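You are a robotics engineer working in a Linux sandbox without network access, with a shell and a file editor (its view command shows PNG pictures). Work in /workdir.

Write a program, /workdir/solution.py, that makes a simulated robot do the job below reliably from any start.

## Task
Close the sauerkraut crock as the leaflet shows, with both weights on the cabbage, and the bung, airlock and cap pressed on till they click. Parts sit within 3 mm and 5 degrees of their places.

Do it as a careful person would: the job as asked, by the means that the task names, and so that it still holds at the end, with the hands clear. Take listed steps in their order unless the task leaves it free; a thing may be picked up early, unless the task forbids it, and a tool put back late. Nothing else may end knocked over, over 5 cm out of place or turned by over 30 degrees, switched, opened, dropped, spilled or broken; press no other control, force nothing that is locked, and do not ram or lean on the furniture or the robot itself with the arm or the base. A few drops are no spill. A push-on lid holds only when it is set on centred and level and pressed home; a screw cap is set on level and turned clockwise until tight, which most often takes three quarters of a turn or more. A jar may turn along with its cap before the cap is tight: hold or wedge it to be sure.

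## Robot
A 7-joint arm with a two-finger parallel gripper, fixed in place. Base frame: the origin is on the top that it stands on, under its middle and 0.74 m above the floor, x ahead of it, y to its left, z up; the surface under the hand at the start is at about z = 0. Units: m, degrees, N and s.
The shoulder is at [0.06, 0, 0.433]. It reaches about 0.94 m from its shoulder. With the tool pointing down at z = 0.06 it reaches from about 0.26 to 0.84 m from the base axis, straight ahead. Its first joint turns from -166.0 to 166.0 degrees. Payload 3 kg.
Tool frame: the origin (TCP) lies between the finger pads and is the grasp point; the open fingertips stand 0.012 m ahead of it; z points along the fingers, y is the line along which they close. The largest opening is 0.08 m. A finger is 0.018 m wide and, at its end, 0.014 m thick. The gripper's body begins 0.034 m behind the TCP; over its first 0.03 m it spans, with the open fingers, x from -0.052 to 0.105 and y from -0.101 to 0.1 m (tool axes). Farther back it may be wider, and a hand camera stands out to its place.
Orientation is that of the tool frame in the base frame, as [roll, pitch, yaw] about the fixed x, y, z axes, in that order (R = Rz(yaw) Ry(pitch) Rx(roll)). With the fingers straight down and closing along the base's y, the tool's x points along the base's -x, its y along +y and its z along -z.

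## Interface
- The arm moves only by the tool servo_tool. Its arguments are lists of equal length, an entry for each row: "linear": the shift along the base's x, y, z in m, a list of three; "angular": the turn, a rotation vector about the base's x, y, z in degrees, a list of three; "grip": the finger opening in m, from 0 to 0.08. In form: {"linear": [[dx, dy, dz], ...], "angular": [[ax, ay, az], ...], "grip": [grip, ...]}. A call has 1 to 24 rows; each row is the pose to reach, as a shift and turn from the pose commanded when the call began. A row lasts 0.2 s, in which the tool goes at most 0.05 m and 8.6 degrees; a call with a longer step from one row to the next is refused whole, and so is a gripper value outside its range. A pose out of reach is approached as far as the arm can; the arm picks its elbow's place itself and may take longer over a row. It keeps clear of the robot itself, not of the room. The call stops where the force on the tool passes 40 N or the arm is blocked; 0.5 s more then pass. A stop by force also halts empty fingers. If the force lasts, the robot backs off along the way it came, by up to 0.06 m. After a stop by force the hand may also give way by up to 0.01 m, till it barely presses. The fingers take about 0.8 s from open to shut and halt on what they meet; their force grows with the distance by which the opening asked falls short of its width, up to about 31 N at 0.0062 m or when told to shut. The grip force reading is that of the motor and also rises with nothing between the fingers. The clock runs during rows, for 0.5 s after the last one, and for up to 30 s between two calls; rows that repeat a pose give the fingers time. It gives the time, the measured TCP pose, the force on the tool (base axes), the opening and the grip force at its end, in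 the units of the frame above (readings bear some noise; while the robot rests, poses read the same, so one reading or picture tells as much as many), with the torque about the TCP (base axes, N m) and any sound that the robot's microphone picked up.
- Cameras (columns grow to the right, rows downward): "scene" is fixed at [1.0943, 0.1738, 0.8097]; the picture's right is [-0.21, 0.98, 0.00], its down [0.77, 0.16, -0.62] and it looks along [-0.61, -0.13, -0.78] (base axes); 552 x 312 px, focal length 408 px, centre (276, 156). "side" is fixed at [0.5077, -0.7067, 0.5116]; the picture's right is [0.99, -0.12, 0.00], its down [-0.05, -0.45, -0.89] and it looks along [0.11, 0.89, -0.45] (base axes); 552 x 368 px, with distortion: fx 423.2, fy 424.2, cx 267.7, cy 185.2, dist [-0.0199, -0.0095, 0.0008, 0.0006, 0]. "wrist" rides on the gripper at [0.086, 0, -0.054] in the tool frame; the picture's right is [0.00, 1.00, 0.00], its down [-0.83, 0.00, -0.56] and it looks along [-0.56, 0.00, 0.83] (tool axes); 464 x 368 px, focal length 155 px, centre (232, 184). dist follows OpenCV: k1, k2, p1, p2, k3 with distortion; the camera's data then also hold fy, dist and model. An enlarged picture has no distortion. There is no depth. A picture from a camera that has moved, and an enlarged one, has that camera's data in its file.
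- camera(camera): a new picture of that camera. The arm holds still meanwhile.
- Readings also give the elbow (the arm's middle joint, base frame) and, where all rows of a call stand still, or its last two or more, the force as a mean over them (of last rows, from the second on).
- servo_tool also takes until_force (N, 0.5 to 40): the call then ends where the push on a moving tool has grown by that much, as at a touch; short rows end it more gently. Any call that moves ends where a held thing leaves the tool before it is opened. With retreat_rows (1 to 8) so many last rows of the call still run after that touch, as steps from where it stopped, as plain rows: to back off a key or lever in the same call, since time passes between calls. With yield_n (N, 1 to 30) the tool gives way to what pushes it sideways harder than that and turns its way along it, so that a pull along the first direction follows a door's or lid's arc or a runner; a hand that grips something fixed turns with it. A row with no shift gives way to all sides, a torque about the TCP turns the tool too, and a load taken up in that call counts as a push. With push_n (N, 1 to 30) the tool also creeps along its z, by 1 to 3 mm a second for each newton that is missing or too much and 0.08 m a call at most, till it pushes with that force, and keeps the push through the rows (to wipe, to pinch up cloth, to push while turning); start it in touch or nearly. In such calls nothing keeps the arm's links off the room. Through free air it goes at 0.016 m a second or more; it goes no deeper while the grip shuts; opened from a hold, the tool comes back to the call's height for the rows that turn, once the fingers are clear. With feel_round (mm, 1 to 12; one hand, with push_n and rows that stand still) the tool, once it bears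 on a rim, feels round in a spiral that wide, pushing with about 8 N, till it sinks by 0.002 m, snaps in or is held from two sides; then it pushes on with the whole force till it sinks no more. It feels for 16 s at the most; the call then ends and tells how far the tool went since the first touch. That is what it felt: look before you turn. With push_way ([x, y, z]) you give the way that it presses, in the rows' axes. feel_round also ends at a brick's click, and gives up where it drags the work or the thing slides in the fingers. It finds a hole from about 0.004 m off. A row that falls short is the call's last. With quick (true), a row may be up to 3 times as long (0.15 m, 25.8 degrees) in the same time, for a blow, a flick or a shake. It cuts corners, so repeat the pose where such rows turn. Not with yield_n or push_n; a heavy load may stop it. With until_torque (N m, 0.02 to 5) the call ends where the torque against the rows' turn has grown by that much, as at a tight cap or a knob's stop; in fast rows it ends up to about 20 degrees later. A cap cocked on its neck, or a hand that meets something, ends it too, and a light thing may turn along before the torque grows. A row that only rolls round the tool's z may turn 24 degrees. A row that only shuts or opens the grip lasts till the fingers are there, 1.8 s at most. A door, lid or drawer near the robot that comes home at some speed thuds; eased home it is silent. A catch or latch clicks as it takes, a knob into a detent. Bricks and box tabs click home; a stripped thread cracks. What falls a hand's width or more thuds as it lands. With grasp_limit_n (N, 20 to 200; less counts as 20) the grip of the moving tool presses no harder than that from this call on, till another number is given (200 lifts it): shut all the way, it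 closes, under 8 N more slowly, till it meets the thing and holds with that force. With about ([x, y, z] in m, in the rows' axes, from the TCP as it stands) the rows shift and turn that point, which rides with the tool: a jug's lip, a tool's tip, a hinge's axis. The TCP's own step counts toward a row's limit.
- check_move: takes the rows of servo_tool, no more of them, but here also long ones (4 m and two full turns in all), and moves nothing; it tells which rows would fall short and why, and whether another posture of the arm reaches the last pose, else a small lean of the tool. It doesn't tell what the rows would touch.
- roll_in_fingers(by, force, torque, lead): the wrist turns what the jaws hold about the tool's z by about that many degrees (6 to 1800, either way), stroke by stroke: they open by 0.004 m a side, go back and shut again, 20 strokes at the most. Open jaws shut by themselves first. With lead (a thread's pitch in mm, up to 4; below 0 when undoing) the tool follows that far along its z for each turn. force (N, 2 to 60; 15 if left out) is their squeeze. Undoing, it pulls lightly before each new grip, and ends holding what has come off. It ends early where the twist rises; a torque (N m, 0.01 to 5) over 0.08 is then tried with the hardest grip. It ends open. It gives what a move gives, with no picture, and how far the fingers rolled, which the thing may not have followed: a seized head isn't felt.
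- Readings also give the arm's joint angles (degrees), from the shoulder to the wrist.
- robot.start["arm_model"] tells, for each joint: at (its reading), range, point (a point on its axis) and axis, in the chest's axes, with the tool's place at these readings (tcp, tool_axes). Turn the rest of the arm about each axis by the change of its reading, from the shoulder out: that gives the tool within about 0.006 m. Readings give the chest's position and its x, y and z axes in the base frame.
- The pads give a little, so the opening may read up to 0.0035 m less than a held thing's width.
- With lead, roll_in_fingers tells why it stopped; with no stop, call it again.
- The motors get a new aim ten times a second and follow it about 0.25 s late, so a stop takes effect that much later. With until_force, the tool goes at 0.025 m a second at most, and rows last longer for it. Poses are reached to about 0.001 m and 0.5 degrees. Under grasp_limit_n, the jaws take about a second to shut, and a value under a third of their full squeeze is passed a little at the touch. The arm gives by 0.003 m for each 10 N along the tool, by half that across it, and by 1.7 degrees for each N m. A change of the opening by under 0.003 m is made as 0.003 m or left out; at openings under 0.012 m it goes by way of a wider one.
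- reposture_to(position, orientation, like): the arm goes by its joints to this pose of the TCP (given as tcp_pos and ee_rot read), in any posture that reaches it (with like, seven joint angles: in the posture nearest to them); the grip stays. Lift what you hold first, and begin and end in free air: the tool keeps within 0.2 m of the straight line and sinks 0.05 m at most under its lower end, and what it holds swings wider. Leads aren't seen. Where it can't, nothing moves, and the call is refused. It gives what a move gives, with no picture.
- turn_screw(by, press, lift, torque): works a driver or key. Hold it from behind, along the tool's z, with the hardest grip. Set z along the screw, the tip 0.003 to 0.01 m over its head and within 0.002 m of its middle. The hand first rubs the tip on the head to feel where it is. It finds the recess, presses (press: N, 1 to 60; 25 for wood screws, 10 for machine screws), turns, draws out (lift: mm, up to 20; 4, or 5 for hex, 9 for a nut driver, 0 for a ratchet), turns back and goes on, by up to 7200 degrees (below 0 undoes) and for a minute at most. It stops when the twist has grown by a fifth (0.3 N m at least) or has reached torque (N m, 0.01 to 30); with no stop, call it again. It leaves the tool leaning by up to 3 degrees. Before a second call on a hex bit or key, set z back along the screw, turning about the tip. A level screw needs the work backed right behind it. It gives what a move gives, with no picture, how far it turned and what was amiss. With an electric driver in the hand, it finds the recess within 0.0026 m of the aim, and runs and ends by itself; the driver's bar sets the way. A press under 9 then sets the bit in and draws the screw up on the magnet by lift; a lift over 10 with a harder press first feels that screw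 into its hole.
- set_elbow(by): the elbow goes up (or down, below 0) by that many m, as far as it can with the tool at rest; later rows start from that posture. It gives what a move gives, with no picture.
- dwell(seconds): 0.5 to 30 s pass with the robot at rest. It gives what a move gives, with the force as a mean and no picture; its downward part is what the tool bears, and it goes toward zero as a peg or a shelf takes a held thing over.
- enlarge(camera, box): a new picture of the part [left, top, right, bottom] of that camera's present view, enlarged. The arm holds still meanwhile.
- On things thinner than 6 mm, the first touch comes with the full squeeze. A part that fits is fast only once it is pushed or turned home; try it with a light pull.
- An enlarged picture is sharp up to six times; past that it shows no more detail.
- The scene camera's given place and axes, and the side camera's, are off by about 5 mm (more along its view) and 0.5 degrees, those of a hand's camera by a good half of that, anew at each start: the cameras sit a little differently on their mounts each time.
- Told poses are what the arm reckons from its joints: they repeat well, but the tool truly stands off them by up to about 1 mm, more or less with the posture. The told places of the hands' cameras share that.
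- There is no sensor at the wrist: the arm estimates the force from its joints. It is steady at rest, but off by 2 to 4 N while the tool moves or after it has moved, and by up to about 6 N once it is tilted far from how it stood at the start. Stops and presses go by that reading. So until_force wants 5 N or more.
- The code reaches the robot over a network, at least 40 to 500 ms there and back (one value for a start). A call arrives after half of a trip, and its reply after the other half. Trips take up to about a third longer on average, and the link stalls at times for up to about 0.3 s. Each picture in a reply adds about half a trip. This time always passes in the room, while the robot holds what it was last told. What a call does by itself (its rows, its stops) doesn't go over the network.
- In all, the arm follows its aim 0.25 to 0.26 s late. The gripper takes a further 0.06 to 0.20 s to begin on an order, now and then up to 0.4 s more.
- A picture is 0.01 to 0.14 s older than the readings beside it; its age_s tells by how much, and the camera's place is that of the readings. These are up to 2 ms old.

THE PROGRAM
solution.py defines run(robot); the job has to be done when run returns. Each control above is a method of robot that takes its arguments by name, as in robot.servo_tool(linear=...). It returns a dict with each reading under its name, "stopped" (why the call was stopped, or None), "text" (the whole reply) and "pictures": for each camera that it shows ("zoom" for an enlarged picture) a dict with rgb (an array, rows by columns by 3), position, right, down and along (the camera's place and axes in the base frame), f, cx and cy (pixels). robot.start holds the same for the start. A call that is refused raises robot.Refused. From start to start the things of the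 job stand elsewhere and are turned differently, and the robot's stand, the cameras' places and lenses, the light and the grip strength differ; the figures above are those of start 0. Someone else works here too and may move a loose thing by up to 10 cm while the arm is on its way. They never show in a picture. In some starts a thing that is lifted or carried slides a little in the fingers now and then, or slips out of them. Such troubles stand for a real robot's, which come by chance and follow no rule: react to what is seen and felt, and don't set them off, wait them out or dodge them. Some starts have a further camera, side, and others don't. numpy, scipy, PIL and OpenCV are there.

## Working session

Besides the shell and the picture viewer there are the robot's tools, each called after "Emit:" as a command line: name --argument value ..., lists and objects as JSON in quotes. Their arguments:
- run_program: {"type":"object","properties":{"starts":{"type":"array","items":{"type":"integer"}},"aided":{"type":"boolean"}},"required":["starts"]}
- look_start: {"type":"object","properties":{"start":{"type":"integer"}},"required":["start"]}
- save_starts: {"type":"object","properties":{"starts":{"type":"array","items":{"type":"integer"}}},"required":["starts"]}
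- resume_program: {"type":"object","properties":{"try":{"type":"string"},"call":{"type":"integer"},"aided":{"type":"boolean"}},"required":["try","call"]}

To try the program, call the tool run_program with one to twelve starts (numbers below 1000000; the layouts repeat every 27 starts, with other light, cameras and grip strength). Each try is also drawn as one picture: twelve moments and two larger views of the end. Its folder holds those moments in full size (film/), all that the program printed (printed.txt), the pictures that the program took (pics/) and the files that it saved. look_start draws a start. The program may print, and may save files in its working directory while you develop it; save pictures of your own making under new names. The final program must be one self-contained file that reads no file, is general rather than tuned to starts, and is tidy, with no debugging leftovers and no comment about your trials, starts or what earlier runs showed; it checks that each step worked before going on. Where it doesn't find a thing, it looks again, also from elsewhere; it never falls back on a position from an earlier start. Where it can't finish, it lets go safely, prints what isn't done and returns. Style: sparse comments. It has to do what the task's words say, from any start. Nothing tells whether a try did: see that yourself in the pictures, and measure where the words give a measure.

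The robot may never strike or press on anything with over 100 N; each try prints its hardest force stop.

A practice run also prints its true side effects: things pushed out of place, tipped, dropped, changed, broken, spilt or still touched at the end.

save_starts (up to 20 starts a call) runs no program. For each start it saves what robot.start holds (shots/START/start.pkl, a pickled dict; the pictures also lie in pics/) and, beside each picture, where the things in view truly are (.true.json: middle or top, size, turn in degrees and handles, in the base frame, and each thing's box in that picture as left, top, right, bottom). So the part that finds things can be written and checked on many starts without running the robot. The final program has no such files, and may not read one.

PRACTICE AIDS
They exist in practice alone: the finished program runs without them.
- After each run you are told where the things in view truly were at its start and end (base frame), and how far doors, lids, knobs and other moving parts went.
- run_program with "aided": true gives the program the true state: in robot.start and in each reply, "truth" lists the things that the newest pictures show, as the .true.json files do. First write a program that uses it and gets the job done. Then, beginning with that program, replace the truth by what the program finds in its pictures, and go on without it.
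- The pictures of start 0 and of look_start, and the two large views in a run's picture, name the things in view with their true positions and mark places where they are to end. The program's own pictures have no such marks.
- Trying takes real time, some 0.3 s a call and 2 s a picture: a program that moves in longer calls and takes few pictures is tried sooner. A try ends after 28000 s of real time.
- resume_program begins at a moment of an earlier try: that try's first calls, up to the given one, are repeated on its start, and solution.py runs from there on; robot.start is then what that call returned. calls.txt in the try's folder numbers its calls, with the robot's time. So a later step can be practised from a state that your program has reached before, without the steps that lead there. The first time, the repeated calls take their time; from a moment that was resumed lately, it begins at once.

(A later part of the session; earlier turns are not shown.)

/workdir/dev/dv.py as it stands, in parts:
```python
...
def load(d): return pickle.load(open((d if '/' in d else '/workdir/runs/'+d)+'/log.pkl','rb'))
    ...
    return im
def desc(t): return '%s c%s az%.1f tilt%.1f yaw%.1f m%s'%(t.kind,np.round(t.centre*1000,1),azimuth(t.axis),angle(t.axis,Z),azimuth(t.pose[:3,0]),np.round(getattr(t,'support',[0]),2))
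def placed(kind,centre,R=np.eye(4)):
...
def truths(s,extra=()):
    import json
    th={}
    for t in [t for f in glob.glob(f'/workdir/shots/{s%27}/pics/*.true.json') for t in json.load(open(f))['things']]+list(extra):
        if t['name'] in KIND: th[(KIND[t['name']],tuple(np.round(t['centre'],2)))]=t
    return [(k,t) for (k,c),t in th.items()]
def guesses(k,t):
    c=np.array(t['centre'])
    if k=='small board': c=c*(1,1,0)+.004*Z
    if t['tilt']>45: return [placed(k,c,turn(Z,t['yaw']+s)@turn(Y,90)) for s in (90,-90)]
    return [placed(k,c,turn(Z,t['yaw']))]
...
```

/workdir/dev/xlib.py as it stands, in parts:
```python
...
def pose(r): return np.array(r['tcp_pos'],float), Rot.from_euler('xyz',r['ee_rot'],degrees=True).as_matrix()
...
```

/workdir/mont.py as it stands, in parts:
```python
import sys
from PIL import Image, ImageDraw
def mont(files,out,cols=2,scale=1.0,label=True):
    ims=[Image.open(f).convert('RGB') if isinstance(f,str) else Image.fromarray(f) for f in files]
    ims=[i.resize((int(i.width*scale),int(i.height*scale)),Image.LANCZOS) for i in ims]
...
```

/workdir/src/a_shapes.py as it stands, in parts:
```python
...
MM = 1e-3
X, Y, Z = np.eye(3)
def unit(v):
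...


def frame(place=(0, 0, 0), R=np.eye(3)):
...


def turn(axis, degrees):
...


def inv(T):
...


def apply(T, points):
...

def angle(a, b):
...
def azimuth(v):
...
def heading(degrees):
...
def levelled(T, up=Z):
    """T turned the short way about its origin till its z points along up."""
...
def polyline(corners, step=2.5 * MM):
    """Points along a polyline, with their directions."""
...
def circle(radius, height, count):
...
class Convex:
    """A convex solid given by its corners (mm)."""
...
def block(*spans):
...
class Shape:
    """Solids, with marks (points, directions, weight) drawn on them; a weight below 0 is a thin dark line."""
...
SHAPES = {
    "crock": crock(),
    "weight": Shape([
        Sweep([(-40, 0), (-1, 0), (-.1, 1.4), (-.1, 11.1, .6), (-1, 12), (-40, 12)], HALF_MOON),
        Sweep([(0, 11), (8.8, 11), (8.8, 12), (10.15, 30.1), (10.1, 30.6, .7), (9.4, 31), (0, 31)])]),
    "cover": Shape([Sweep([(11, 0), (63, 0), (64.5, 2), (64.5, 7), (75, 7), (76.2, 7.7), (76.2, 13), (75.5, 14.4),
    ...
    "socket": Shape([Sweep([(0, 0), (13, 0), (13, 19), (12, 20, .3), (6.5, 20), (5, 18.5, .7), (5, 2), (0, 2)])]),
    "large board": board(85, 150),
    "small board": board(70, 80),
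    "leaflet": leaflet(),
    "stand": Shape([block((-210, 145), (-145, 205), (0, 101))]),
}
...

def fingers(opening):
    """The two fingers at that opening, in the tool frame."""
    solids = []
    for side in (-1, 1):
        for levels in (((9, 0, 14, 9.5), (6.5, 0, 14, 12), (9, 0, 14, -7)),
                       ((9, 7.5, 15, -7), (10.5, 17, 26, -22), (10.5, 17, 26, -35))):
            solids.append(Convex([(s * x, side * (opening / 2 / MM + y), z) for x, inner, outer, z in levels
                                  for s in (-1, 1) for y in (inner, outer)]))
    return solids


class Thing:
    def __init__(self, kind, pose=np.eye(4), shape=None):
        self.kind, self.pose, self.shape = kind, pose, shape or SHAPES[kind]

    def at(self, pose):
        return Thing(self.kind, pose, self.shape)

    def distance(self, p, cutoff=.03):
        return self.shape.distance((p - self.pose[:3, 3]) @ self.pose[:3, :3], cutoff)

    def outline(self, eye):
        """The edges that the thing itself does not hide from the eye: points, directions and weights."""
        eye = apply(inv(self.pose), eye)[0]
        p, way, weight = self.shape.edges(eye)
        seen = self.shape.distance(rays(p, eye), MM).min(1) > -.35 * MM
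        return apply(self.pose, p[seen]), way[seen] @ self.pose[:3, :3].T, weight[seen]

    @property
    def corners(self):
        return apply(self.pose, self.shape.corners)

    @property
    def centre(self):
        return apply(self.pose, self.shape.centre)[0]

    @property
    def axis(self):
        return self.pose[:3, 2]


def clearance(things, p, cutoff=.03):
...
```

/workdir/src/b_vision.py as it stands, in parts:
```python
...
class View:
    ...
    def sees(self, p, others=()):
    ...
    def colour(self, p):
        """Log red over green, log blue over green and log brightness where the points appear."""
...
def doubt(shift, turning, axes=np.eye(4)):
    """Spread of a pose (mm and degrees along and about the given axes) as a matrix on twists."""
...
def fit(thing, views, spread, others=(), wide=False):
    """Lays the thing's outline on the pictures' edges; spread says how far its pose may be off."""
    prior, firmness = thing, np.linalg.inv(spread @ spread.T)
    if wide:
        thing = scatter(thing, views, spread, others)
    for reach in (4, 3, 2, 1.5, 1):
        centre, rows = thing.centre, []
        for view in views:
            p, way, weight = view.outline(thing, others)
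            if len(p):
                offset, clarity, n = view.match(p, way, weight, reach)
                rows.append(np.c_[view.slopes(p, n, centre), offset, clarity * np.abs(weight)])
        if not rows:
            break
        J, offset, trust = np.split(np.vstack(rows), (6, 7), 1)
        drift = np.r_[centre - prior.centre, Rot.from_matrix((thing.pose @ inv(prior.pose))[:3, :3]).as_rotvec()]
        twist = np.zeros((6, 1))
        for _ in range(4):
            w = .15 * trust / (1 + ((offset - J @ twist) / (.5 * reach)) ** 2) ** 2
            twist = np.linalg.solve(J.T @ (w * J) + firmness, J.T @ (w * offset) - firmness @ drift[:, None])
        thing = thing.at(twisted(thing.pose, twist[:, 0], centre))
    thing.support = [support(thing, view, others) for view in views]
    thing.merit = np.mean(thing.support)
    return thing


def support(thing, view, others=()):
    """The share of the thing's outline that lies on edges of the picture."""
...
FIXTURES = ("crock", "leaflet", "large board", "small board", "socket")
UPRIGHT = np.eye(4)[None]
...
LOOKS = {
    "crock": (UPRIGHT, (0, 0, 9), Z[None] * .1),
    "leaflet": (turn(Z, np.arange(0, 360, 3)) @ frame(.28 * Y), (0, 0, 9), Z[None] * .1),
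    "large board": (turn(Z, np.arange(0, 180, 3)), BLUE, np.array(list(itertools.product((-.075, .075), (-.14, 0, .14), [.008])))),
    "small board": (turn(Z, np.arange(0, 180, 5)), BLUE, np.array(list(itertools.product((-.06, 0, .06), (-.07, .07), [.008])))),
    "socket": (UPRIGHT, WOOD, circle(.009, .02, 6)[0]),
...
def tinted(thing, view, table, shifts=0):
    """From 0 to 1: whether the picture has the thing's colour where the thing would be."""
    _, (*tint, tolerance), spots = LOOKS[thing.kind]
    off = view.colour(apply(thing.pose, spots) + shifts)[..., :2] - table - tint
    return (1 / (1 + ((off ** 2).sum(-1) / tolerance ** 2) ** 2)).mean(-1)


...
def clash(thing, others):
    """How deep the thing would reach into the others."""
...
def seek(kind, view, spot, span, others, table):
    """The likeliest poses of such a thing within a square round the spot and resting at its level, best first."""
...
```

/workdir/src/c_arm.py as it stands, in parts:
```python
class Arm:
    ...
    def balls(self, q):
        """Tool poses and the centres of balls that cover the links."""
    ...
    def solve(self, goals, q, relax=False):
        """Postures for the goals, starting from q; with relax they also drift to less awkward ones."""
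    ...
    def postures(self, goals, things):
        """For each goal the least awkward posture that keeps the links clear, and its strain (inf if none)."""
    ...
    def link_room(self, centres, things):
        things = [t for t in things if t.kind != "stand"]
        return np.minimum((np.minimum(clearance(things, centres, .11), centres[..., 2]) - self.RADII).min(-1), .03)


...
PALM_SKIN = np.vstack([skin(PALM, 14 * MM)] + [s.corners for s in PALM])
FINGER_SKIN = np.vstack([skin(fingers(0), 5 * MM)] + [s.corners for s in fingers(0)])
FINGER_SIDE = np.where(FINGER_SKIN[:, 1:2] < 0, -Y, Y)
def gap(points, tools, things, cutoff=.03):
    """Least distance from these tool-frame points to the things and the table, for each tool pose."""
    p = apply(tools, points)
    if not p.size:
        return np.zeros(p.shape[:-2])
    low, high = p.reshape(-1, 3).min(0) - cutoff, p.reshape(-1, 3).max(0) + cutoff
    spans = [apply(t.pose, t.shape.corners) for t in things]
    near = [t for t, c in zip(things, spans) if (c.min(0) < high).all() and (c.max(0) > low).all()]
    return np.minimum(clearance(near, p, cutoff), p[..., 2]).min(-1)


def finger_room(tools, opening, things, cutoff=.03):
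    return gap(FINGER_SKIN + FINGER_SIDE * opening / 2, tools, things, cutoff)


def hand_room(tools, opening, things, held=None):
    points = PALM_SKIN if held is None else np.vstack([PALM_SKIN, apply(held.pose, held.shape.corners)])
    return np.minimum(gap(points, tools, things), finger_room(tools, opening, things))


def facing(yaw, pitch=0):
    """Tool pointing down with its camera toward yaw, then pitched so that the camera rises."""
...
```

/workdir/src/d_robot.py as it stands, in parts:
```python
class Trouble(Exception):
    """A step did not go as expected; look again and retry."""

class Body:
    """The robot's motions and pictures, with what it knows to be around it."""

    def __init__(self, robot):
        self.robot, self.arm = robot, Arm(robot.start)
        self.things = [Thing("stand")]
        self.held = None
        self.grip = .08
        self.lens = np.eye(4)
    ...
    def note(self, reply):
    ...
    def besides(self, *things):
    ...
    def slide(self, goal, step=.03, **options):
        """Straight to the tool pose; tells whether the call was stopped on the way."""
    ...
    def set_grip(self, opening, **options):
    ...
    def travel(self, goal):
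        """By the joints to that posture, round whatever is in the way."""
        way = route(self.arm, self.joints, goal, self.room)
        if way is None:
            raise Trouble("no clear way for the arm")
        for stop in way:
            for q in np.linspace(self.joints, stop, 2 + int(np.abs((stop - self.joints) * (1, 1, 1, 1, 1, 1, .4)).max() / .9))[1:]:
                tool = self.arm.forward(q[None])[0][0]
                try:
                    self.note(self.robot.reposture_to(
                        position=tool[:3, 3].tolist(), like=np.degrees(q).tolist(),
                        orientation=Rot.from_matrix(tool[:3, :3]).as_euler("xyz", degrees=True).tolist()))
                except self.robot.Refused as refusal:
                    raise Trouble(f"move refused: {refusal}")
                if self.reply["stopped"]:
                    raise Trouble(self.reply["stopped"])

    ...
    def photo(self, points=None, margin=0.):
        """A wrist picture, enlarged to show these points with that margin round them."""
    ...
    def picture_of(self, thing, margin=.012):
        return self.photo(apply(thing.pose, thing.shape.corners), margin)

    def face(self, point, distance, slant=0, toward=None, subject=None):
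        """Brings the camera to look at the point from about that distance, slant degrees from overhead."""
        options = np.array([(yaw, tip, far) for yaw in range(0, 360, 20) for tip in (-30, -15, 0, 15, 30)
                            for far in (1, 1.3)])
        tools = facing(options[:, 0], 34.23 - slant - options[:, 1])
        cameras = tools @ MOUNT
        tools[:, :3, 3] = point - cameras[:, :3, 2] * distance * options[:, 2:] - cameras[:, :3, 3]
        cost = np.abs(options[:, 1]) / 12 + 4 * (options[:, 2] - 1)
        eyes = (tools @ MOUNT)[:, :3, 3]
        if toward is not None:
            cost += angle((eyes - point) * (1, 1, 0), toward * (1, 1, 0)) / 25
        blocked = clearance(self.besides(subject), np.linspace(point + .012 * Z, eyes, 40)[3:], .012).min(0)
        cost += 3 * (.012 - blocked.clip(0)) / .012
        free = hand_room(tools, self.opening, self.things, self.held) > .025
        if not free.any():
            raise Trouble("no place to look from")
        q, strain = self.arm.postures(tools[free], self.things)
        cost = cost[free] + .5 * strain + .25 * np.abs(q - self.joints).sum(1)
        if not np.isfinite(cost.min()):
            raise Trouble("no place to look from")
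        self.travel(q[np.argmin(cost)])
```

View /workdir/pics/s0.png

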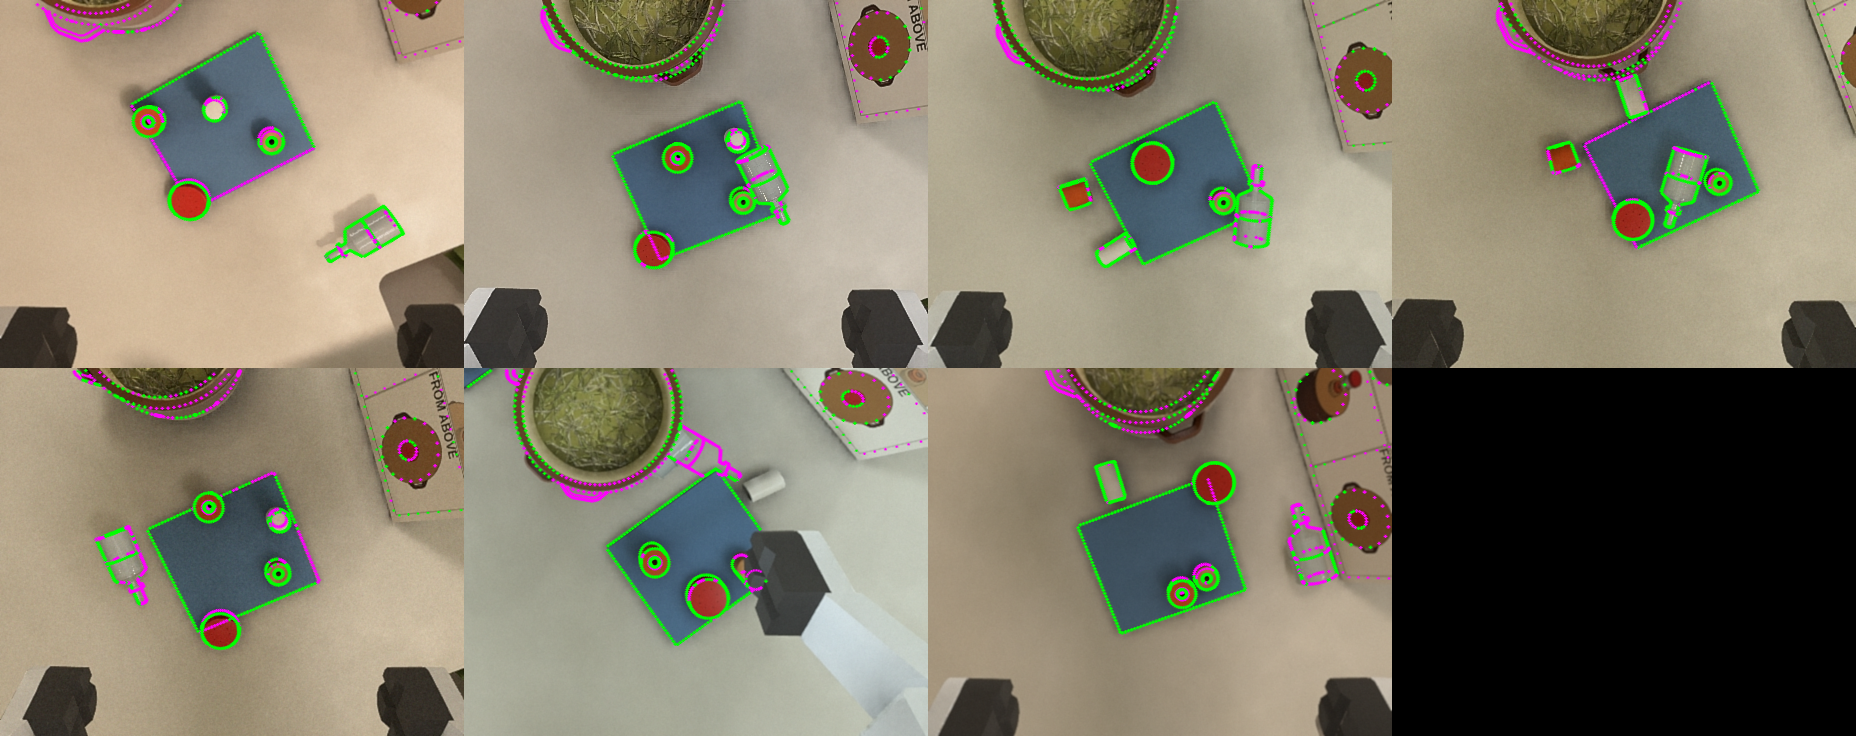

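```bash
cd /workdir && python3 - <<'E'
s=open('src/a_shapes.py').read()
s=s.replace('''"stand": Shape([block((-210, 145), (-145, 205), (0, 101))]),''','''"stand": Shape([block((-210, 145), (-145, 205), (45, 101)),
                    Convex(np.vstack([circle(80, z, 8)[0] + 60 * X for z in (100, 520)]))]),
    "unseen": Shape([block((-1500, 1500), (-1500, 1500), (0, 270))]),''')
s=s.replace('''def fingers(opening):''','''def pads(opening):
    """The edges of the dark finger pads that the wrist camera sees, in the tool frame."""
    lines = np.array([[(10.55, 1, 7.2), (10.55, 8, 7.2)], [(-5, 1, -8.4), (-5, 7, -8.4)],
                      [(11.15, 8.3, -7.4), (11.15, 8.3, 4.2)], [(9.15, 6.95, -8.4), (-3, 6.95, -8.4)]]) * MM
    marks = [polyline((line + Y * opening / 2) * (1, side, 1), MM) + (1,) for line in lines for side in (-1, 1)]
    return Shape([block((-1, 1), (-1, 1), (-1, 1))], marks)


def fingers(opening):''')
s=s.replace('''        self.kind, self.pose, self.shape = kind, pose, shape or SHAPES[kind]
''','''        self.kind, self.pose, self.shape = kind, pose, shape or SHAPES[kind]
        self.merit, self.views, self.clicked = 0, [], False
''')
s=s.replace('''    @property
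    def axis(self):''','''    @property
    def top(self):
        return apply(self.pose, self.shape.high * Z)[0]

    @property
    def axis(self):''')
open('src/a_shapes.py','w').write(s)

s=open('src/b_vision.py').read()
s=s.replace('''    "crock": (UPRIGHT, (0, 0, 9), Z[None] * .1),''','''    "crock": (UPRIGHT, (0, -.42, .25), circle(.035, .072, 6)[0]),''')
s=s.replace('''    _, (*tint, tolerance), spots = LOOKS[thing.kind]
    off = view.colour(apply(thing.pose, spots) + shifts)[..., :2] - table - tint
''','''    _, (*tint, tolerance), spots = LOOKS[thing.kind]
    off = view.colour(apply(thing.pose, spots) + shifts)[..., :2] - tint
    off = 0 * off if table is None else off - table
''')
s=s.replace('''    thing.support = [support(thing, view, others) for view in views]
    thing.merit = np.mean(thing.support)
    return thing
''','''    thing = thing.at(thing.pose)
    thing.merit, thing.views = np.mean([support(thing, view, others) for view in views]), views
    return thing
''')
s+='''

def hollow(thing, height, others):
    """How much darker than its side a tube's end looks, in the pictures that face this end."""
    end = apply(thing.pose, circle(3 * MM, height, 6)[0])
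    out = unit(end.mean(0) - thing.centre)
    side = apply(thing.pose, LOOKS[thing.kind][2])
    return max([view.colour(side)[:, 2].max() - np.median(view.colour(end)[:, 2]) - .55 for view in thing.views
                if angle(view.eye - end[0], out) < 68 and view.sees(end + 2 * MM * out, others).all()], default=0)


def best_reading(thing, views, others):
    """Fits the thing anew, also in the other poses that look much the same."""
    if thing.kind == "crock":
        turned = [thing.at(thing.pose @ turn(Z, yaw)) for yaw in range(-88, 92, 4)]
        thing = max(turned, key=lambda t: sum(support(t, view, others) for view in views))
        return fit(thing, views, doubt(2, (.2, .2, 3)), others, wide=True)
    poses = [thing.pose]
    if thing.kind in ("bung", "bell", "cap") and thing.centre[2] < .2:
        middle = frame(thing.shape.centre)
        poses.append(thing.pose @ middle @ turn(X, 180) @ inv(middle))
    fits = [fit(thing.at(pose), views, doubt(2, 4), others, wide=True) for pose in poses]
    return max(fits, key=lambda t: t.merit + (t.kind == "bell" and hollow(t, 0, others) - hollow(t, t.shape.high[2], others)))
'''
open('src/b_vision.py','w').write(s)

s=open('src/c_arm.py').read()
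s=s.replace("spans = [apply(t.pose, t.shape.corners) for t in things]","spans = [t.corners for t in things]")
s=s.replace('''    points = PALM_SKIN if held is None else np.vstack([PALM_SKIN, apply(held.pose, held.shape.corners)])
    return np.minimum(gap(points, tools, things), finger_room(tools, opening, things))
''','''    """Clearance of the hand and of what it holds; the gripper's body is granted less than it has."""
    room = np.minimum(gap(PALM_SKIN, tools, things, .033) - 3 * MM,
                      gap(FINGER_SKIN + FINGER_SIDE * opening / 2, tools, things))
    return room if held is None else np.minimum(room, gap(held.corners, tools, things))
''')
a=s.index('def finger_room('); b=s.index('def hand_room(')
s=s[:a]+s[b:]
s=s.replace('''things = [t for t in things if t.kind != "stand"]''','''things = [t for t in things if t.kind not in ("stand", "unseen")]''')
open('src/c_arm.py','w').write(s)

s=open('src/d_robot.py').read()
s=s.replace("return self.photo(apply(thing.pose, thing.shape.corners), margin)","return self.photo(thing.corners, margin)")
s=s.replace('''        self.travel(q[np.argmin(cost)])
''','''        for choice in np.argsort(cost)[:min(4, np.isfinite(cost).sum())]:
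            try:
                return self.travel(q[choice])
            except NoWay:
                continue
        raise Trouble("no place to look from")
''').replace('''        if not np.isfinite(cost.min()):
            raise Trouble("no place to look from")
''','')
s=s.replace('''class Body:''','''class NoWay(Trouble):
    """The arm found no way to a posture."""


class Body:''').replace('raise Trouble("no clear way for the arm")','raise NoWay("no clear way for the arm")').replace('raise Trouble(f"move refused','raise NoWay(f"move refused')
s=s.replace("blocked = clearance(self.besides(subject), np.linspace(point + .012 * Z, eyes, 40)[3:], .012).min(0)","blocked = clearance(self.besides(subject), np.linspace(point + .012 * Z, eyes, 40)[3:], .012).min(0)")
open('src/d_robot.py','w').write(s)
E
cat > src/e_plan.py <<'E'


# kind: width between the pads, the stretch of its axis that they may take, the best place on it, squeeze (N)
HOLDS = {"weight": (20, 14, 31, 26, 200), "cover": (44, 16, 33, 29, 200), "bung": (30, 2, 28, 26, 22),
         "airlock": (38, 38, 88, 56, 26), "bell": (22, 1, 41, 39, 22), "cap": (46, 0, 11, 12, 22)}
EXITS = np.vstack([Z, unit(circle(.5, 1, 8)[0])])


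def grips(part):
    """Tool poses that would hold the part, with a cost, cheapest first."""
    low, high, best = np.array(HOLDS[part.kind][1:4]) * MM
    lies = abs(part.axis[2]) < .7
    spin, pitch, height, back = np.array(list(itertools.product(
        range(0, 360, 10 if lies else 15), range(-160, 181, 10), np.linspace(low, high, 10) + 4 * MM,
        (0, 2.5 * MM, 5 * MM)))).T
    spin += azimuth(part.pose[2, :2]) * lies
    local = frame(np.outer(height, Z)) @ facing(spin, pitch) @ frame(np.outer(back, -Z))
    tools = part.pose @ local
    lean = angle(tools[:, :3, 2], -Z)
    keep = (lean < 52) & ((back == 0) | (np.abs(local[:, 2, 2]) < .8))
    local, tools, lean, pitch, height, back = (a[keep] for a in (local, tools, lean, pitch, height, back))
    x, _, z = np.moveaxis(apply(inv(local), np.outer(np.arange(low, high, MM), Z)), -1, 0) / MM
    contact = np.clip(np.minimum(8.5 - np.abs(x), np.minimum(z + 7, 10 - z)) / 3, 0, 1).sum(1)
    cost = (np.abs(pitch - 70 * lies) / 25 + lean / 60 + 3 * np.abs(tools[:, 2, 1]) + back / .008
            + np.abs(height - best) / (high - low) * 2 + np.maximum(0, 9 - contact) / 3)
    order = np.argsort(cost)
    order = order[contact[order] > 4]
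    return tools[order], cost[order]


class Planner(Body):
    """Chooses grasps and ways to set things down that the arm can reach without touching anything."""

    def way_out(self, tool, q, opening, things, held=None, length=.055):
        """The best straight way from a tight place: its clearance, its shift and the posture at its end."""
        shifts = np.vstack([-tool[:3, 2], EXITS]) * length
        room = hand_room(frame(np.linspace(.12, 1, 7)[:, None, None] * shifts) @ tool, opening, things, held)
        ends, reached = self.arm.solve(frame(shifts) @ tool, np.tile(q, (len(shifts), 1)))
        room = np.minimum(room.min(0), .4 * room[-1])
        liking = np.r_[1.5 * (held is None), 1.2, np.zeros(len(EXITS) - 1)] * MM
        best = np.argmax(np.where(reached, np.minimum(room, 5 * MM) + liking, -1))
        return room[best] if reached[best] else -1, shifts[best], ends[best]

    def choose_grip(self, part, seats=None, drop=0, things=None):
        """A grasp (tool, opening, approach shift, posture before it) from which the part can go to a seat."""
        things = things or self.things
        width = HOLDS[part.kind][0] * MM
        margins = np.array([7, 5, 3]) * MM
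        all_tools, all_costs = grips(part)
        placing, good = {}, []
        for first in range(0, len(all_tools), 250):
            tools, cost = all_tools[first:first + 250], all_costs[first:first + 250]
            rooms = np.array([hand_room(tools, width + 2 * margin, things) for margin in margins])
            openings, room = width + 2 * margins[(rooms + .1 * margins[:, None]).argmax(0)], rooms.max(0)
            tools, cost, openings, room = (a[room > MM] for a in (tools, cost, openings, room))
            if not len(tools):
                continue
            q, strain = self.arm.postures(tools, things)
            cost = cost + .5 * strain + np.maximum(0, 4 - room / MM) / 3 + (width + 2 * margins[0] - openings) / .008
            for i in np.argsort(cost)[:np.isfinite(cost).sum()]:
                held = part.at(inv(tools[i]) @ part.pose)
                key = tuple(held.pose[:3, 0 if part.kind == "weight" else 2:].round(4).ravel())
                if key not in placing:
                    placing[key] = 0 if seats is None else self.choose_place(held, seats, drop, part)[0]
                if np.isfinite(placing[key]):
                    way_in, shift, before = self.way_out(tools[i], q[i], openings[i], things)
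                    others = [t for t in things if t is not part]
                    if min(way_in, self.way_out(tools[i], q[i], width, others, held)[0] + 2 * MM) > MM:
                        good.append((cost[i] + placing[key], tools[i], openings[i], shift, before))
                if len(good) == 10:
                    break
            if good:
                return min(good, key=lambda g: g[0])[1:]
        return None

    def choose_place(self, held, seats, drop, part=None):
        """Cost, seat, height above it to let go at, and posture to look from, for the best way to set a held part."""
        things = self.besides(part)
        opening = (HOLDS[held.kind][0] + 8) * MM
        if held.kind != "weight":
            seats = (seats[:, None] @ turn(Z, np.arange(0, 360, 15))).reshape(-1, 4, 4)
        seats = seats[angle((seats @ inv(held.pose))[:, :3, 2], -Z) < 100]
        if not len(seats):
            return np.inf, None, None, None
        tools = seats @ inv(held.pose)
        heights = np.arange(0, drop + MM, 2 * MM)
        free = hand_room(frame(heights[:, None, None] * Z) @ tools, opening, things) > 1.8 * MM
        height = heights[free.argmax(0)]
        tools = frame(np.outer(height, Z)) @ tools
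        looks = np.array([self.look_pose(held, seat, things) for seat in seats])
        body = gap(PALM_SKIN, tools, things)
        usable = np.flatnonzero(free.any(0) & (hand_room(np.linspace(tools, looks, 4)[1:], opening, things).min(0) > 2 * MM)
                                & (hand_room(looks, opening, things, held) > 8 * MM))
        if not len(usable):
            return np.inf, None, None, None
        q, strain = self.arm.postures(looks[usable], things)
        lower, reached = self.arm.solve(tools[usable], q)
        reached &= self.arm.link_room(self.arm.balls(lower)[1], things) > 8 * MM
        cost = np.where(reached, .3 * (strain + self.arm.strain(lower)[0]), np.inf)
        cost += height[usable] / .012 + (.03 - body[usable]) / .015 + .05 * np.abs(q - self.joints).sum(1) * (part is None)
        best = np.argmin(cost)
        return cost[best], seats[usable[best]], height[usable[best]], q[best]

    @staticmethod
    def headroom(held, seat, things):
        """How far above its seat the part has to be to clear what stands under and round it."""
        corners = held.at(seat).corners
        tops = [t.corners[:, 2].max() for t in things if t.kind not in ("leaflet", "stand")
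                and np.linalg.norm((t.centre - seat[:3, 3])[:2]) < .045]
        return max(0, max(tops, default=0) - corners[:, 2].min())

    def look_pose(self, held, seat, things):
        """The tool pose over the seat from which the camera sees both the part and where it goes."""
        tool = seat @ inv(held.pose)
        shift = Z * (self.headroom(held, seat, things) + .028)
        if held.kind == "cover":
            shift += .05 * Z - .08 * unit(tool[:3, 0] * (1, 1, 0))
        return frame(shift) @ tool

    def spare_seats(self, part):
        """Free places on the boards where the part could rest so that it is easy to take again."""
        others = [t for t in self.besides(part) if "board" not in t.kind]
        spots = np.vstack([apply(t.pose, t.shape.high * np.array(list(itertools.product((-.3, 0, .3), (-.6, -.3, 0, .3, .6), [1]))))
                           for t in self.things if "board" in t.kind])
        cost = np.abs(np.linalg.norm(spots - self.arm.foot, axis=1) - .48) - 3 * clearance(others, spots + .025 * Z, .12)
        seats = []
        for spot in spots[np.argsort(cost)[:2]]:
            yaws = azimuth(self.arm.foot - spot) + np.array([0, -50, 50])
            stances = turn(Z, yaws) if part.axis[2] > .7 and part.kind != "airlock" else turn(Z, yaws) @ turn(Y, 90)
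            for stance in stances:
                rest = part.at(stance)
                rest = part.at(frame(spot - np.r_[rest.centre[:2], rest.corners[:, 2].min()]) @ stance)
                if clearance(others, rest.corners).min() > 8 * MM:
                    seats.append(rest.pose)
        return np.reshape(seats, (-1, 4, 4))
E
cat > src/f_job.py <<'E'


ORDER = ("weight", "weight", "cover", "bung", "airlock", "bell", "cap")
PRESSED = ("bung", "airlock", "cap")
# kind: what it is set on, its seat in that thing's frame, and how far above that it may be let go (mm)
SEATS = {"weight": ("crock", (28, 0, 72), 0), "cover": ("crock", (0, 0, 108), 0), "bung": ("cover", (0, 0, 15.5), 8),
         "airlock": ("bung", (0, 0, 10), 0), "bell": ("airlock", (0, 0, 35), 36), "cap": ("airlock", (0, 0, 79), 0)}
# kind: the merit from which a look from afar is believed, and the one needed from close by
BELIEF = {"crock": (.45, .5), "leaflet": (.42, .42), "large board": (.48, .45), "small board": (.42, .45),
          "socket": (.55, .45), "weight": (.55, .45), "cover": (.45, .45), "bung": (.5, .45), "airlock": (.45, .33),
          "bell": (.6, .4), "cap": (.5, .45)}


class Job(Planner):
    def __init__(self, robot):
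        super().__init__(robot)
        self.stack = []
        self.table = None
        self.carried = None

    def known(self, kind):
        return [t for t in self.things if t.kind == kind]

    def host(self, kind):
        return next(t for t in self.stack if t.kind == SEATS[kind][0])

    def calibrate(self):
        """Finds how the wrist camera sits on its mount, from where it sees the finger pads."""
        self.set_grip(.04)
        view = self.photo(apply(self.tool, np.array([-.03 * Y, .03 * Y])), .02)
        view.hand = None
        guess = Thing("pads", self.tool, pads(self.opening))
        starts = [guess.at(self.tool @ frame(np.array(by) * 3 * MM)) for by in itertools.product((-1, 1), repeat=3)]
        seen = max((fit(t, [view], doubt(3, .01), wide=True) for t in starts), key=lambda t: t.merit)
        if seen.merit > .4:
            self.lens = frame(-(inv(self.tool) @ seen.pose)[:3, 3])
        self.set_grip(.08)

    def survey(self):
        """Finds the crock, the leaflet and the boards from high up, then the parts round each board."""
        unseen = Thing("unseen")
        self.things.append(unseen)
        self.shift(Z * max(0, .45 - self.tool[2, 3]))
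        bearing = azimuth(self.tool[:3, 3] - self.arm.foot)
        for aside in (0, -35, 35, -70, 70, -105, 105):
            spot = self.arm.foot + .48 * heading(bearing + aside)
            self.face(spot, .62, toward=self.arm.foot - spot)
            if self.table is None:
                self.calibrate()
            view = self.photo()
            around = self.robot.start["tcp_pos"] * (X + Y) + circle(1, 0, 400)[0] * np.linspace(0, .25, 400)[:, None] % .26
            self.table = np.median(view.colour(spot + np.random.default_rng(0).uniform(-.25, .25, (900, 3)) * (1, 1, 0)), 0)[:2]
            crock = next(iter(seek("crock", view, spot, .9, [], self.table)), None)
            if crock and crock.merit > .3:
                view = self.picture_of(crock, .03)
                crock = best_reading(fit(crock, [view], doubt((4, 4, 1), .1), wide=True), [view], [])
                if crock.merit > BELIEF["crock"][0]:
                    break
        else:
            raise Trouble("the crock is not to be seen")
        self.things.append(crock)
        self.stack.append(crock)
        self.find_fixtures(unseen)
        for board, kinds in (("large board", ("cover", "weight", "weight")),
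                             ("small board", ("socket", "cap", "bung", "airlock", "bell"))):
            for spot in [t.pose[:3, 3] for t in self.known(board)]:
                self.face(spot, .36)
                view = self.photo(spot, .23)
                self.correct(self.known(board)[0], [view], doubt((4, 4, 1), (.2, .2, 2)))
                for kind in kinds:
                    self.adopt(kind, view, spot, .44)
        for kind in ("cover", "weight", "cap", "bung", "airlock", "bell"):
            while len(self.known(kind)) < ORDER.count(kind):
                self.things.append(self.find(kind))

    def find_fixtures(self, unseen):
        middle = self.stack[0].pose[:3, 3] * (1, 1, 0)
        out = unit(middle - self.arm.foot)
        for toward in (-out, np.cross(Z, out), np.cross(out, Z), out):
            self.face(middle, .62, toward=toward)
            view = self.photo()
            around = middle + np.random.default_rng(0).uniform(-.3, .3, (1500, 3)) * (1, 1, 0)
            self.table = np.median(view.colour(around[view.sees(around)]), 0)[:2]
            for kind, span in (("leaflet", .34), ("large board", .7), ("small board", .7)):
                if not self.known(kind):
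                    self.adopt(kind, view, middle, span)
            if all(self.known(kind) for kind in ("leaflet", "large board", "small board")):
                break
        if not self.known("leaflet"):
            raise Trouble("the leaflet is not to be seen, so the arm cannot keep clear of it")
        self.things.remove(unseen)

    def adopt(self, kind, view, spot, span):
        others = [t for t in self.things if t.kind != "unseen"]
        found = seek(kind, view, spot * (1, 1, 0), span, others, self.table)
        if found and kind in FIXTURES and found[0].merit > .25:
            close = self.picture_of(found[0])
            found = [fit(found[0], [close], doubt((3, 3, 1), (.2, .2, 1.5)), others, wide=True)]
        if found and found[0].merit > BELIEF[kind][0]:
            self.things.append(found[0])

    def correct(self, thing, views, spread, others=()):
        """Moves the thing to where the pictures show it, if they do."""
        seen = fit(thing, views, spread, self.besides(thing) + list(others), wide=True)
        if seen.merit > BELIEF[thing.kind][1]:
            thing.pose = seen.pose
            return True
        return False

    def inspect(self, thing):
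        """Measures the thing closely from above and from a side; tells whether it was there."""
        others, needed = self.besides(thing), BELIEF[thing.kind][1]
        distance = .13 + .6 * thing.shape.size
        sunk = clearance([t for t in others if t.kind in ("crock", "airlock")], thing.centre[None] * (1, 1, 1), .05)[0] < .05 and thing.centre[2] > .07
        aim = thing.top if thing.axis[2] > .7 else thing.centre
        self.face(aim, distance, subject=thing)
        above = self.picture_of(thing, .02)
        seen = fit(thing, [above], doubt(3.5, (5, 5, 5) if thing.kind != "crock" else (.2, .2, 2)), others, wide=True)
        if seen.merit < .7 * needed:
            return False
        toward = None
        if abs(seen.axis[2]) < .7:
            toward = max(seen.axis, -seen.axis, key=lambda way: clearance(
                others, seen.centre + np.outer((.04, .07, .1), unit(way + Z))).sum() - .01 * way @ unit(aim - self.arm.foot))
        self.face(aim, distance, 22 if sunk and thing.kind in ("weight", "bell") else 42, toward, thing)
        seen = best_reading(seen, [above, self.picture_of(seen)], others)
        if seen.merit < needed:
            return False
        thing.pose, thing.views, thing.merit = seen.pose, seen.views, seen.merit
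        return True

    def find(self, kind, near=None):
        """Looks for a thing from one place after another, beginning where it was last."""
        middle = self.stack[0].pose[:3, 3] * (1, 1, 0)
        spots = [(near * (1, 1, 0), .34)] if near is not None else []
        spots += [(t.pose[:3, 3] * (1, 1, 0), .44) for t in self.things if "board" in t.kind][::1 if kind in ORDER[:3] else -1]
        spots.insert(1, (middle + Z * (.123 if len(self.stack) > 3 else .072), .15))
        spots += [(middle + radius * heading(a), .36) for radius, step in ((.16, 90), (.36, 45)) for a in range(0, 360, step)]
        for spot, span in spots:
            try:
                self.face(spot, .18 + .4 * span)
            except Trouble:
                continue
            for thing in seek(kind, self.photo(spot, .55 * span), spot, span, self.things, self.table)[:2]:
                if thing.merit > .55 * BELIEF[kind][0] and self.inspect(thing) and clash(thing, self.things) < 4 * MM:
                    return thing
        raise Trouble(f"the {kind} is not to be seen")

    def locate(self, kind):
        """The next part of that kind, freshly measured."""
        loose = [t for t in self.known(kind) if t not in self.stack]
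        part = max(loose, key=lambda t: t.centre[2] - .01 * np.linalg.norm(t.centre - self.arm.foot), default=None)
        if part and self.inspect(part):
            return part
        self.things = self.besides(part)
        part = self.find(kind, part and part.centre)
        self.things.append(part)
        return part

    def seats(self, kind):
        base = levelled(self.host(kind).pose)
        seats = base @ turn(Z, np.array([0, 180] if kind == "weight" else [0])) @ frame(np.array(SEATS[kind][1]) * MM)
        taken = [t for t in self.stack if t.kind == kind]
        return seats[clearance(taken, seats[:, :3, 3] + .02 * Z) > .01]

    def misfit(self, part):
        """How far the part is from its seat: sideways and upward (mm), tilted and turned (degrees)."""
        host = self.host(part.kind)
        if np.linalg.norm(part.centre - host.top) < .06:
            self.correct(host, part.views, doubt(1.5, .3))
        off = min(inv(self.seats(part.kind)) @ part.pose, key=lambda T: np.linalg.norm(T[:3, 3]))
        aside, up = np.split(apply(off, part.shape.centre)[0] - part.shape.centre, [2])
        return np.linalg.norm(aside) / MM, up[0] / MM, angle(off[:3, 2], Z), abs(azimuth(off[:3, 0])) * (part.kind == "weight")

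    def pick(self, part, tool, opening, shift, posture):
        width, squeeze = HOLDS[part.kind][0] * MM, HOLDS[part.kind][4]
        self.set_grip(opening)
        self.travel(posture)
        seen = fit(part, [self.picture_of(part)], doubt(1.2, 1), self.besides(part))
        if seen.merit < .75 * BELIEF[part.kind][1]:
            raise Trouble(f"the {part.kind} is no longer where it was")
        tool = frame(seen.centre - part.centre) @ tool
        part.pose = seen.pose
        self.slide(frame(.75 * shift) @ tool)
        if self.slide(tool, .004, until_force=8) and np.linalg.norm(self.tool[:3, 3] - tool[:3, 3]) > 2.5 * MM:
            self.shift(shift)
            raise Trouble(f"the hand met something on its way to the {part.kind}")
        self.slide(tool) if not self.reply["stopped"] else None
        self.set_grip(0, grasp_limit_n=squeeze)
        if not width - 8 * MM < self.opening < width + 2.5 * MM:
            self.set_grip(opening)
            self.shift(shift)
            raise Trouble(f"the {part.kind} was not caught")
        self.things = self.besides(part)
        self.carried, self.held = part, part.at(inv(self.tool) @ part.pose)
        if self.shift(self.way_out(self.tool, self.joints, width, self.things, self.held)[1], .012):
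            raise Trouble(self.reply["stopped"])
        self.measure_held()

    def measure_held(self):
        """Finds how the part sits in the fingers now."""
        guess = self.held.at(self.tool @ self.held.pose)
        view = self.picture_of(guess, .008)
        guess = self.held.at(self.tool @ self.held.pose)
        for scale in (1, 2.5):
            seen = fit(guess, [view], scale * doubt((2, 1, 2), (1.5, 4, 3), self.tool), wide=True)
            if seen.merit > BELIEF[seen.kind][1]:
                self.held = seen.at(inv(self.tool) @ seen.pose)
                return
        raise Trouble(f"the {guess.kind} does not sit in the fingers as expected")

    def place(self, seats, drop=0, host=None):
        """Carries the held part to one of the seats, lines it up by sight, lowers it and lets go."""
        kind = self.held.kind
        cost, seat, _, posture = self.choose_place(self.held, seats, drop)
        if not np.isfinite(cost):
            raise Trouble(f"the {kind} cannot be set down as it is held")
        self.travel(posture)
        for _ in range(4):
            self.measure_held()
            if host:
                before, aim = host.pose, host.top if host.kind == "airlock" else host.centre
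                view = self.picture_of(host) if host.kind != "cover" else self.photo(host.top, .045)
                if not self.correct(host, [view], doubt((2, 2, 1), .2), [self.held.at(self.tool @ self.held.pose)]):
                    raise Trouble(f"the {host.kind} is no longer where it was")
                seat = frame((host.pose - before)[:3, 3]) @ seat
            if kind != "weight":
                seat = frame(seat[:3, 3]) @ levelled(frame(R=(self.tool @ self.held.pose)[:3, :3]), seat[:3, 2])
            look = self.look_pose(self.held, seat, self.things)
            swing = Rot.from_matrix((look @ inv(self.tool))[:3, :3]).magnitude()
            if swing < .03 and np.linalg.norm((look - self.tool)[:3, 3]) < 4 * MM:
                break
            if hand_room(look, self.opening, self.things, self.held) < 4 * MM or self.slide(look, .012):
                raise Trouble(f"the {kind} could not be lined up")
        self.lower(seat, drop)

    def lower(self, seat, drop):
        kind, opening = self.held.kind, (HOLDS[self.held.kind][0] + 8) * MM
        tool = seat @ inv(self.held.pose)
        heights = np.arange(0, drop + 3.5 * MM, .5 * MM)
        free = hand_room(frame(np.outer(heights, Z)) @ tool, opening, self.things) > 1.3 * MM
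        if not free.any():
            raise Trouble(f"the hand would not fit over the {kind}'s place")
        height = heights[free.argmax()]
        entry = frame(Z * (max(self.headroom(self.held, seat, self.things), height) + 5 * MM)) @ tool
        over = frame(Z * max(0, (self.tool - entry)[2, 3])) @ entry
        clicks = self.clicks
        if any(self.slide(pose, .012) for pose in (over, entry, entry)):
            raise Trouble(self.reply["stopped"])
        self.slide(frame(Z * (height if height else -2.5 * MM)) @ tool, 1.2 * MM, until_force=7)
        short = (self.tool - tool)[2, 3] - height
        if short > 3.5 * MM:
            self.slide(over, .012)
            raise Jam(f"the {kind} stopped {short / MM:.0f} mm short of its place")
        self.carried.clicked = self.clicks > clicks
        self.let_go(opening)

    def let_go(self, opening):
        part = self.carried
        part.pose = self.tool @ self.held.pose
        self.set_grip(opening)
        self.things.append(part)
        self.carried = self.held = None
        self.shift(self.way_out(self.tool, self.joints, opening, self.things)[1], .008)

    def press(self, part):
        """Presses on the part with the fingertips, ever harder, till it clicks."""
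        opening = .022 if part.kind == "airlock" else 0
        tools = frame(part.top + .04 * Z) @ facing(np.arange(0, 360, 20))
        q, strain = self.arm.postures(tools, self.things)
        cost = strain + .2 * np.abs(q - self.joints).sum(1) + 100 * (.03 - hand_room(tools, opening, self.things))
        self.set_grip(opening)
        self.travel(q[np.argmin(cost)])
        if not self.correct(part, [self.picture_of(part)], doubt(1.2, 1)):
            raise Trouble(f"the {part.kind} is no longer where it was")
        touch = frame(part.top + .012 * Z, tools[np.argmin(cost), :3, :3])
        self.slide(frame(4 * MM * Z) @ touch)
        clicks, rest = self.clicks, self.reply["ft_force"][2]
        for _ in range(20):
            self.note(self.robot.servo_tool(linear=[[0, 0, -1.2 * MM]], angular=[[0, 0, 0]], grip=[self.grip]))
            if self.clicks > clicks or self.reply["stopped"] or self.reply["ft_force"][2] - rest > 30:
                break
        part.clicked = self.clicks > clicks
        self.slide(frame(.04 * Z) @ touch, .012)
        self.set_grip(.08)
        if not part.clicked:
            raise Trouble(f"the {part.kind} did not click")

    def move(self, part):
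        """Takes the part to its seat; failing that, to a better place to take it from, or a neighbour out of its way."""
        seats, drop = self.seats(part.kind), SEATS[part.kind][2] * MM
        grip = self.choose_grip(part, seats, drop)
        if grip:
            self.pick(part, *grip)
            for _ in range(3):
                try:
                    self.place(self.seats(part.kind), drop, self.host(part.kind))
                    break
                except Jam as jam:
                    print(jam)
            else:
                raise Trouble(f"the {part.kind} does not go in")
            seat = min(self.seats(part.kind), key=lambda T: np.linalg.norm((T - part.pose)[:3, 3]))
            part.pose = frame(Z * (seat - part.pose)[2, 3]) @ part.pose
            return self.set_grip(.08)
        near = [t for t in self.besides(part, *self.stack) if t.kind in HOLDS and np.linalg.norm(t.centre - part.centre) < .13]
        for thing in [part] + sorted(near, key=lambda t: np.linalg.norm(t.centre - part.centre)):
            seats = self.spare_seats(thing)
            grip = (thing is part or self.inspect(thing)) and self.choose_grip(thing, seats, 4 * MM)
            if grip:
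                self.pick(thing, *grip)
                self.place(seats, 4 * MM)
                return self.set_grip(.08)
        raise Trouble(f"the {part.kind} cannot be grasped")

    def step(self):
        part = self.locate(ORDER[len(self.stack) - 1])
        aside, up, tilt, turned = self.misfit(part)
        if part.kind in PRESSED and not part.clicked and aside < 3 and -3 < up < 6 and tilt < 7:
            self.press(part)
        elif (aside < 2 and abs(up) < 2 and tilt < 3.5 and turned < 3) or (part.kind == "bell" and aside < 5):
            self.stack.append(part)
        else:
            self.move(part)

    def finish(self):
        self.survey()
        self.inspect(self.stack[0])
        for _ in range(40):
            if len(self.stack) > len(ORDER):
                break
            self.step()
        self.face(self.stack[0].top, .5)


def run(robot):
    Job(robot).finish()
E
python3 - <<'E'
s=open('/workdir/src/d_robot.py').read()
s=s.replace('''class Body:''','''class Jam(Trouble):
    """The held part met something before it was in its place."""


class Body:''')
open('/workdir/src/d_robot.py','w').write(s)
s=open('/workdir/src/f_job.py').read()
s=s.replace('''            around = self.robot.start["tcp_pos"] * (X + Y) + circle(1, 0, 400)[0] * np.linspace(0, .25, 400)[:, None] % .26\n''','')
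open('/workdir/src/f_job.py','w').write(s)
s=open('/workdir/dev/dv.py').read()
s=s.replace("np.round(getattr(t,'support',[0]),2)","np.round(t.merit,2)")
open('/workdir/dev/dv.py','w').write(s)
E
cat > dev/plantest.py <<'E'
from dv import *
class R: pass
for s in [int(a) for a in sys.argv[1:]]:
    r=R(); r.start=pickle.load(open(f'/workdir/shots/{s%27}/start.pkl','rb')); r.start.setdefault('text','')
    j=Job(r); j.things=[Thing(k,p) for k,p in pickle.load(open(f'/workdir/dev/world_{s}.pkl','rb'))]
    if not j.known('large board'): j.things.append(guesses('large board',dict(truths(s,load(f'005_start{s}')[-1]['truth']))['large board'])[0])
    j.stack=j.known('crock'); print('== start',s)
    for k in ORDER:
        part=[t for t in j.known(k) if t not in j.stack][0]; t0=time.time()
        seats,drop=j.seats(k),SEATS[k][2]*MM; g=j.choose_grip(part,seats,drop); how='direct'
        if g is None: seats=j.spare_seats(part); drop=.004; g=j.choose_grip(part,seats,drop); how='STAGE %d'%len(seats)
        if g is None: print('  ',k,'NO GRIP',desc(part),'%.0fs'%(time.time()-t0))
        else:
            held=part.at(inv(g[0])@part.pose); c,seat,h,q=j.choose_place(held,seats,drop,part); loc=inv(held.pose)
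            print('   %-7s %s lean %.0f roll %.0f beta %.0f s %.0f open %.0f room %.1f | place cost %.1f drop %.0f r %.2f  %.0fs'%(k,how,angle(g[0][:3,2],-Z),90-angle(g[0][:3,1],Z),np.degrees(np.arctan2(loc[2,0],-loc[2,2])),loc[2,3]*1000,g[1]*1000,1000*hand_room(g[0],g[1],j.things),c,h*1000,np.linalg.norm(part.centre-j.arm.foot),time.time()-t0),flush=True)
        part.pose=j.seats(k)[0]; j.stack.append(part)
E
export OMP_NUM_THREADS=1; timeout 560 python3 dev/plantest.py 6 7 10 12 > /tmp/a0 2>&1 & timeout 560 python3 dev/plantest.py 1 11 15 19; wait; cat /tmp/a0
```

```text
== start 1
   weight  direct lean 0 roll -0 beta -0 s 27 open 34 room 3.4 | place cost 0.8 drop 0 r 0.46  2s
   weight  direct lean 6 roll 0 beta -0 s 29 open 34 room 5.4 | place cost 0.6 drop 0 r 0.39  2s
   cover   direct lean 0 roll 0 beta 0 s 31 open 58 room 4.4 | place cost 0.0 drop 0 r 0.32  1s
   bung    direct lean 2 roll 0 beta 0 s 26 open 44 room 6.6 | place cost 0.5 drop 6 r 0.68  4s
   airlock direct lean 0 roll -0 beta 90 s 70 open 52 room 5.0 | place cost 0.3 drop 0 r 0.72  5s
   bell    direct lean 8 roll -3 beta -10 s 41 open 36 room 7.0 | place cost 2.3 drop 28 r 0.66  2s
   cap NO GRIP cap c[428.5 704.6   5.3] az-106.6 tilt0.5 yaw-0.0 m0 13s
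== start 11
   weight  direct lean 1 roll 0 beta 0 s 29 open 34 room 5.4 | place cost 0.6 drop 0 r 0.46  4s
   weight  direct lean 5 roll -0 beta 0 s 29 open 34 room 5.4 | place cost 0.6 drop 0 r 0.43  3s
   cover   direct lean 1 roll 0 beta 0 s 31 open 58 room 4.4 | place cost 0.0 drop 0 r 0.32  1s
   bung    STAGE 6 lean 11 roll 10 beta 90 s 23 open 36 room 2.2 | place cost 0.0 drop 0 r 0.73  19s
   airlock direct lean 0 roll -0 beta 90 s 70 open 52 room 4.4 | place cost 0.3 drop 0 r 0.74  2s
   bell NO GRIP bell c[451.1 692.4  10.8] az8.2 tilt90.6 yaw-170.4 m0 18s
   cap     direct lean 20 roll -0 beta 20 s 15 open 60 room 1.2 | place cost 0.0 drop 0 r 0.69  5s
== start 15
   weight NO GRIP weight c[420.8 188.   15.8] az177.6 tilt2.2 yaw-75.3 m0 126s
   weight NO GRIP weight c[364.8 295.2  15.9] az149.9 tilt3.2 yaw89.8 m0 179s
   cover NO GRIP cover c[210.3 248.4  17. ] az48.9 tilt2.7 yaw-0.0 m0 112s
   bung    direct lean 21 roll -10 beta 70 s 31 open 36 room 1.8 | place cost 2.3 drop 8 r 0.68  3s
   airlock direct lean 1 roll -0 beta 90 s 86 open 44 room 2.8 | place cost 0.0 drop 0 r 0.71  2s
   bell NO GRIP bell c[302.8 558.5  11. ] az84.6 tilt89.6 yaw84.1 m0 25s
   cap     direct lean 40 roll -1 beta 40 s 15 open 56 room 1.2 | place cost 0.2 drop 0 r 0.75  4s
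== start 19
   weight  direct lean 1 roll 0 beta -0 s 29 open 34 room 5.4 | place cost 0.6 drop 0 r 0.41  2s
   weight  direct lean 1 roll 0 beta 0 s 29 open 34 room 5.4 | place cost 0.6 drop 0 r 0.46  2s
   cover   direct lean 3 roll 0 beta -0 s 31 open 58 room 4.4 | place cost 0.0 drop 0 r 0.32  2s
   bung    direct lean 1 roll -0 beta -0 s 26 open 44 room 6.6 | place cost 0.5 drop 6 r 0.66  2s
   airlock direct lean 11 roll 0 beta 80 s 60 open 52 room 3.2 | place cost 0.3 drop 0 r 0.74  2s
   bell    direct lean 5 roll -0 beta 10 s 41 open 36 room 7.2 | place cost 2.3 drop 28 r 0.68  2s
   cap NO GRIP cap c[404.6 735.    5.6] az129.2 tilt0.8 yaw0.0 m0 8s
== start 6
   weight  direct lean 1 roll -0 beta 0 s 29 open 34 room 5.4 | place cost 0.6 drop 0 r 0.66  4s
   weight  direct lean 1 roll -0 beta 0 s 27 open 34 room 3.4 | place cost 0.8 drop 0 r 0.57  3s
   cover   direct lean 1 roll 0 beta -0 s 31 open 58 room 4.4 | place cost 0.0 drop 0 r 0.66  3s
   bung    direct lean 2 roll -0 beta -0 s 26 open 44 room 6.6 | place cost 0.5 drop 6 r 0.30  3s
   airlock direct lean 18 roll 0 beta 70 s 60 open 52 room 2.6 | place cost 0.0 drop 0 r 0.41  3s
   bell    direct lean 1 roll -0 beta -0 s 36 open 36 room 7.0 | place cost 2.7 drop 32 r 0.33  2s
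   cap     direct lean 0 roll -0 beta -0 s 15 open 60 room 2.2 | place cost 0.0 drop 0 r 0.24  2s
```

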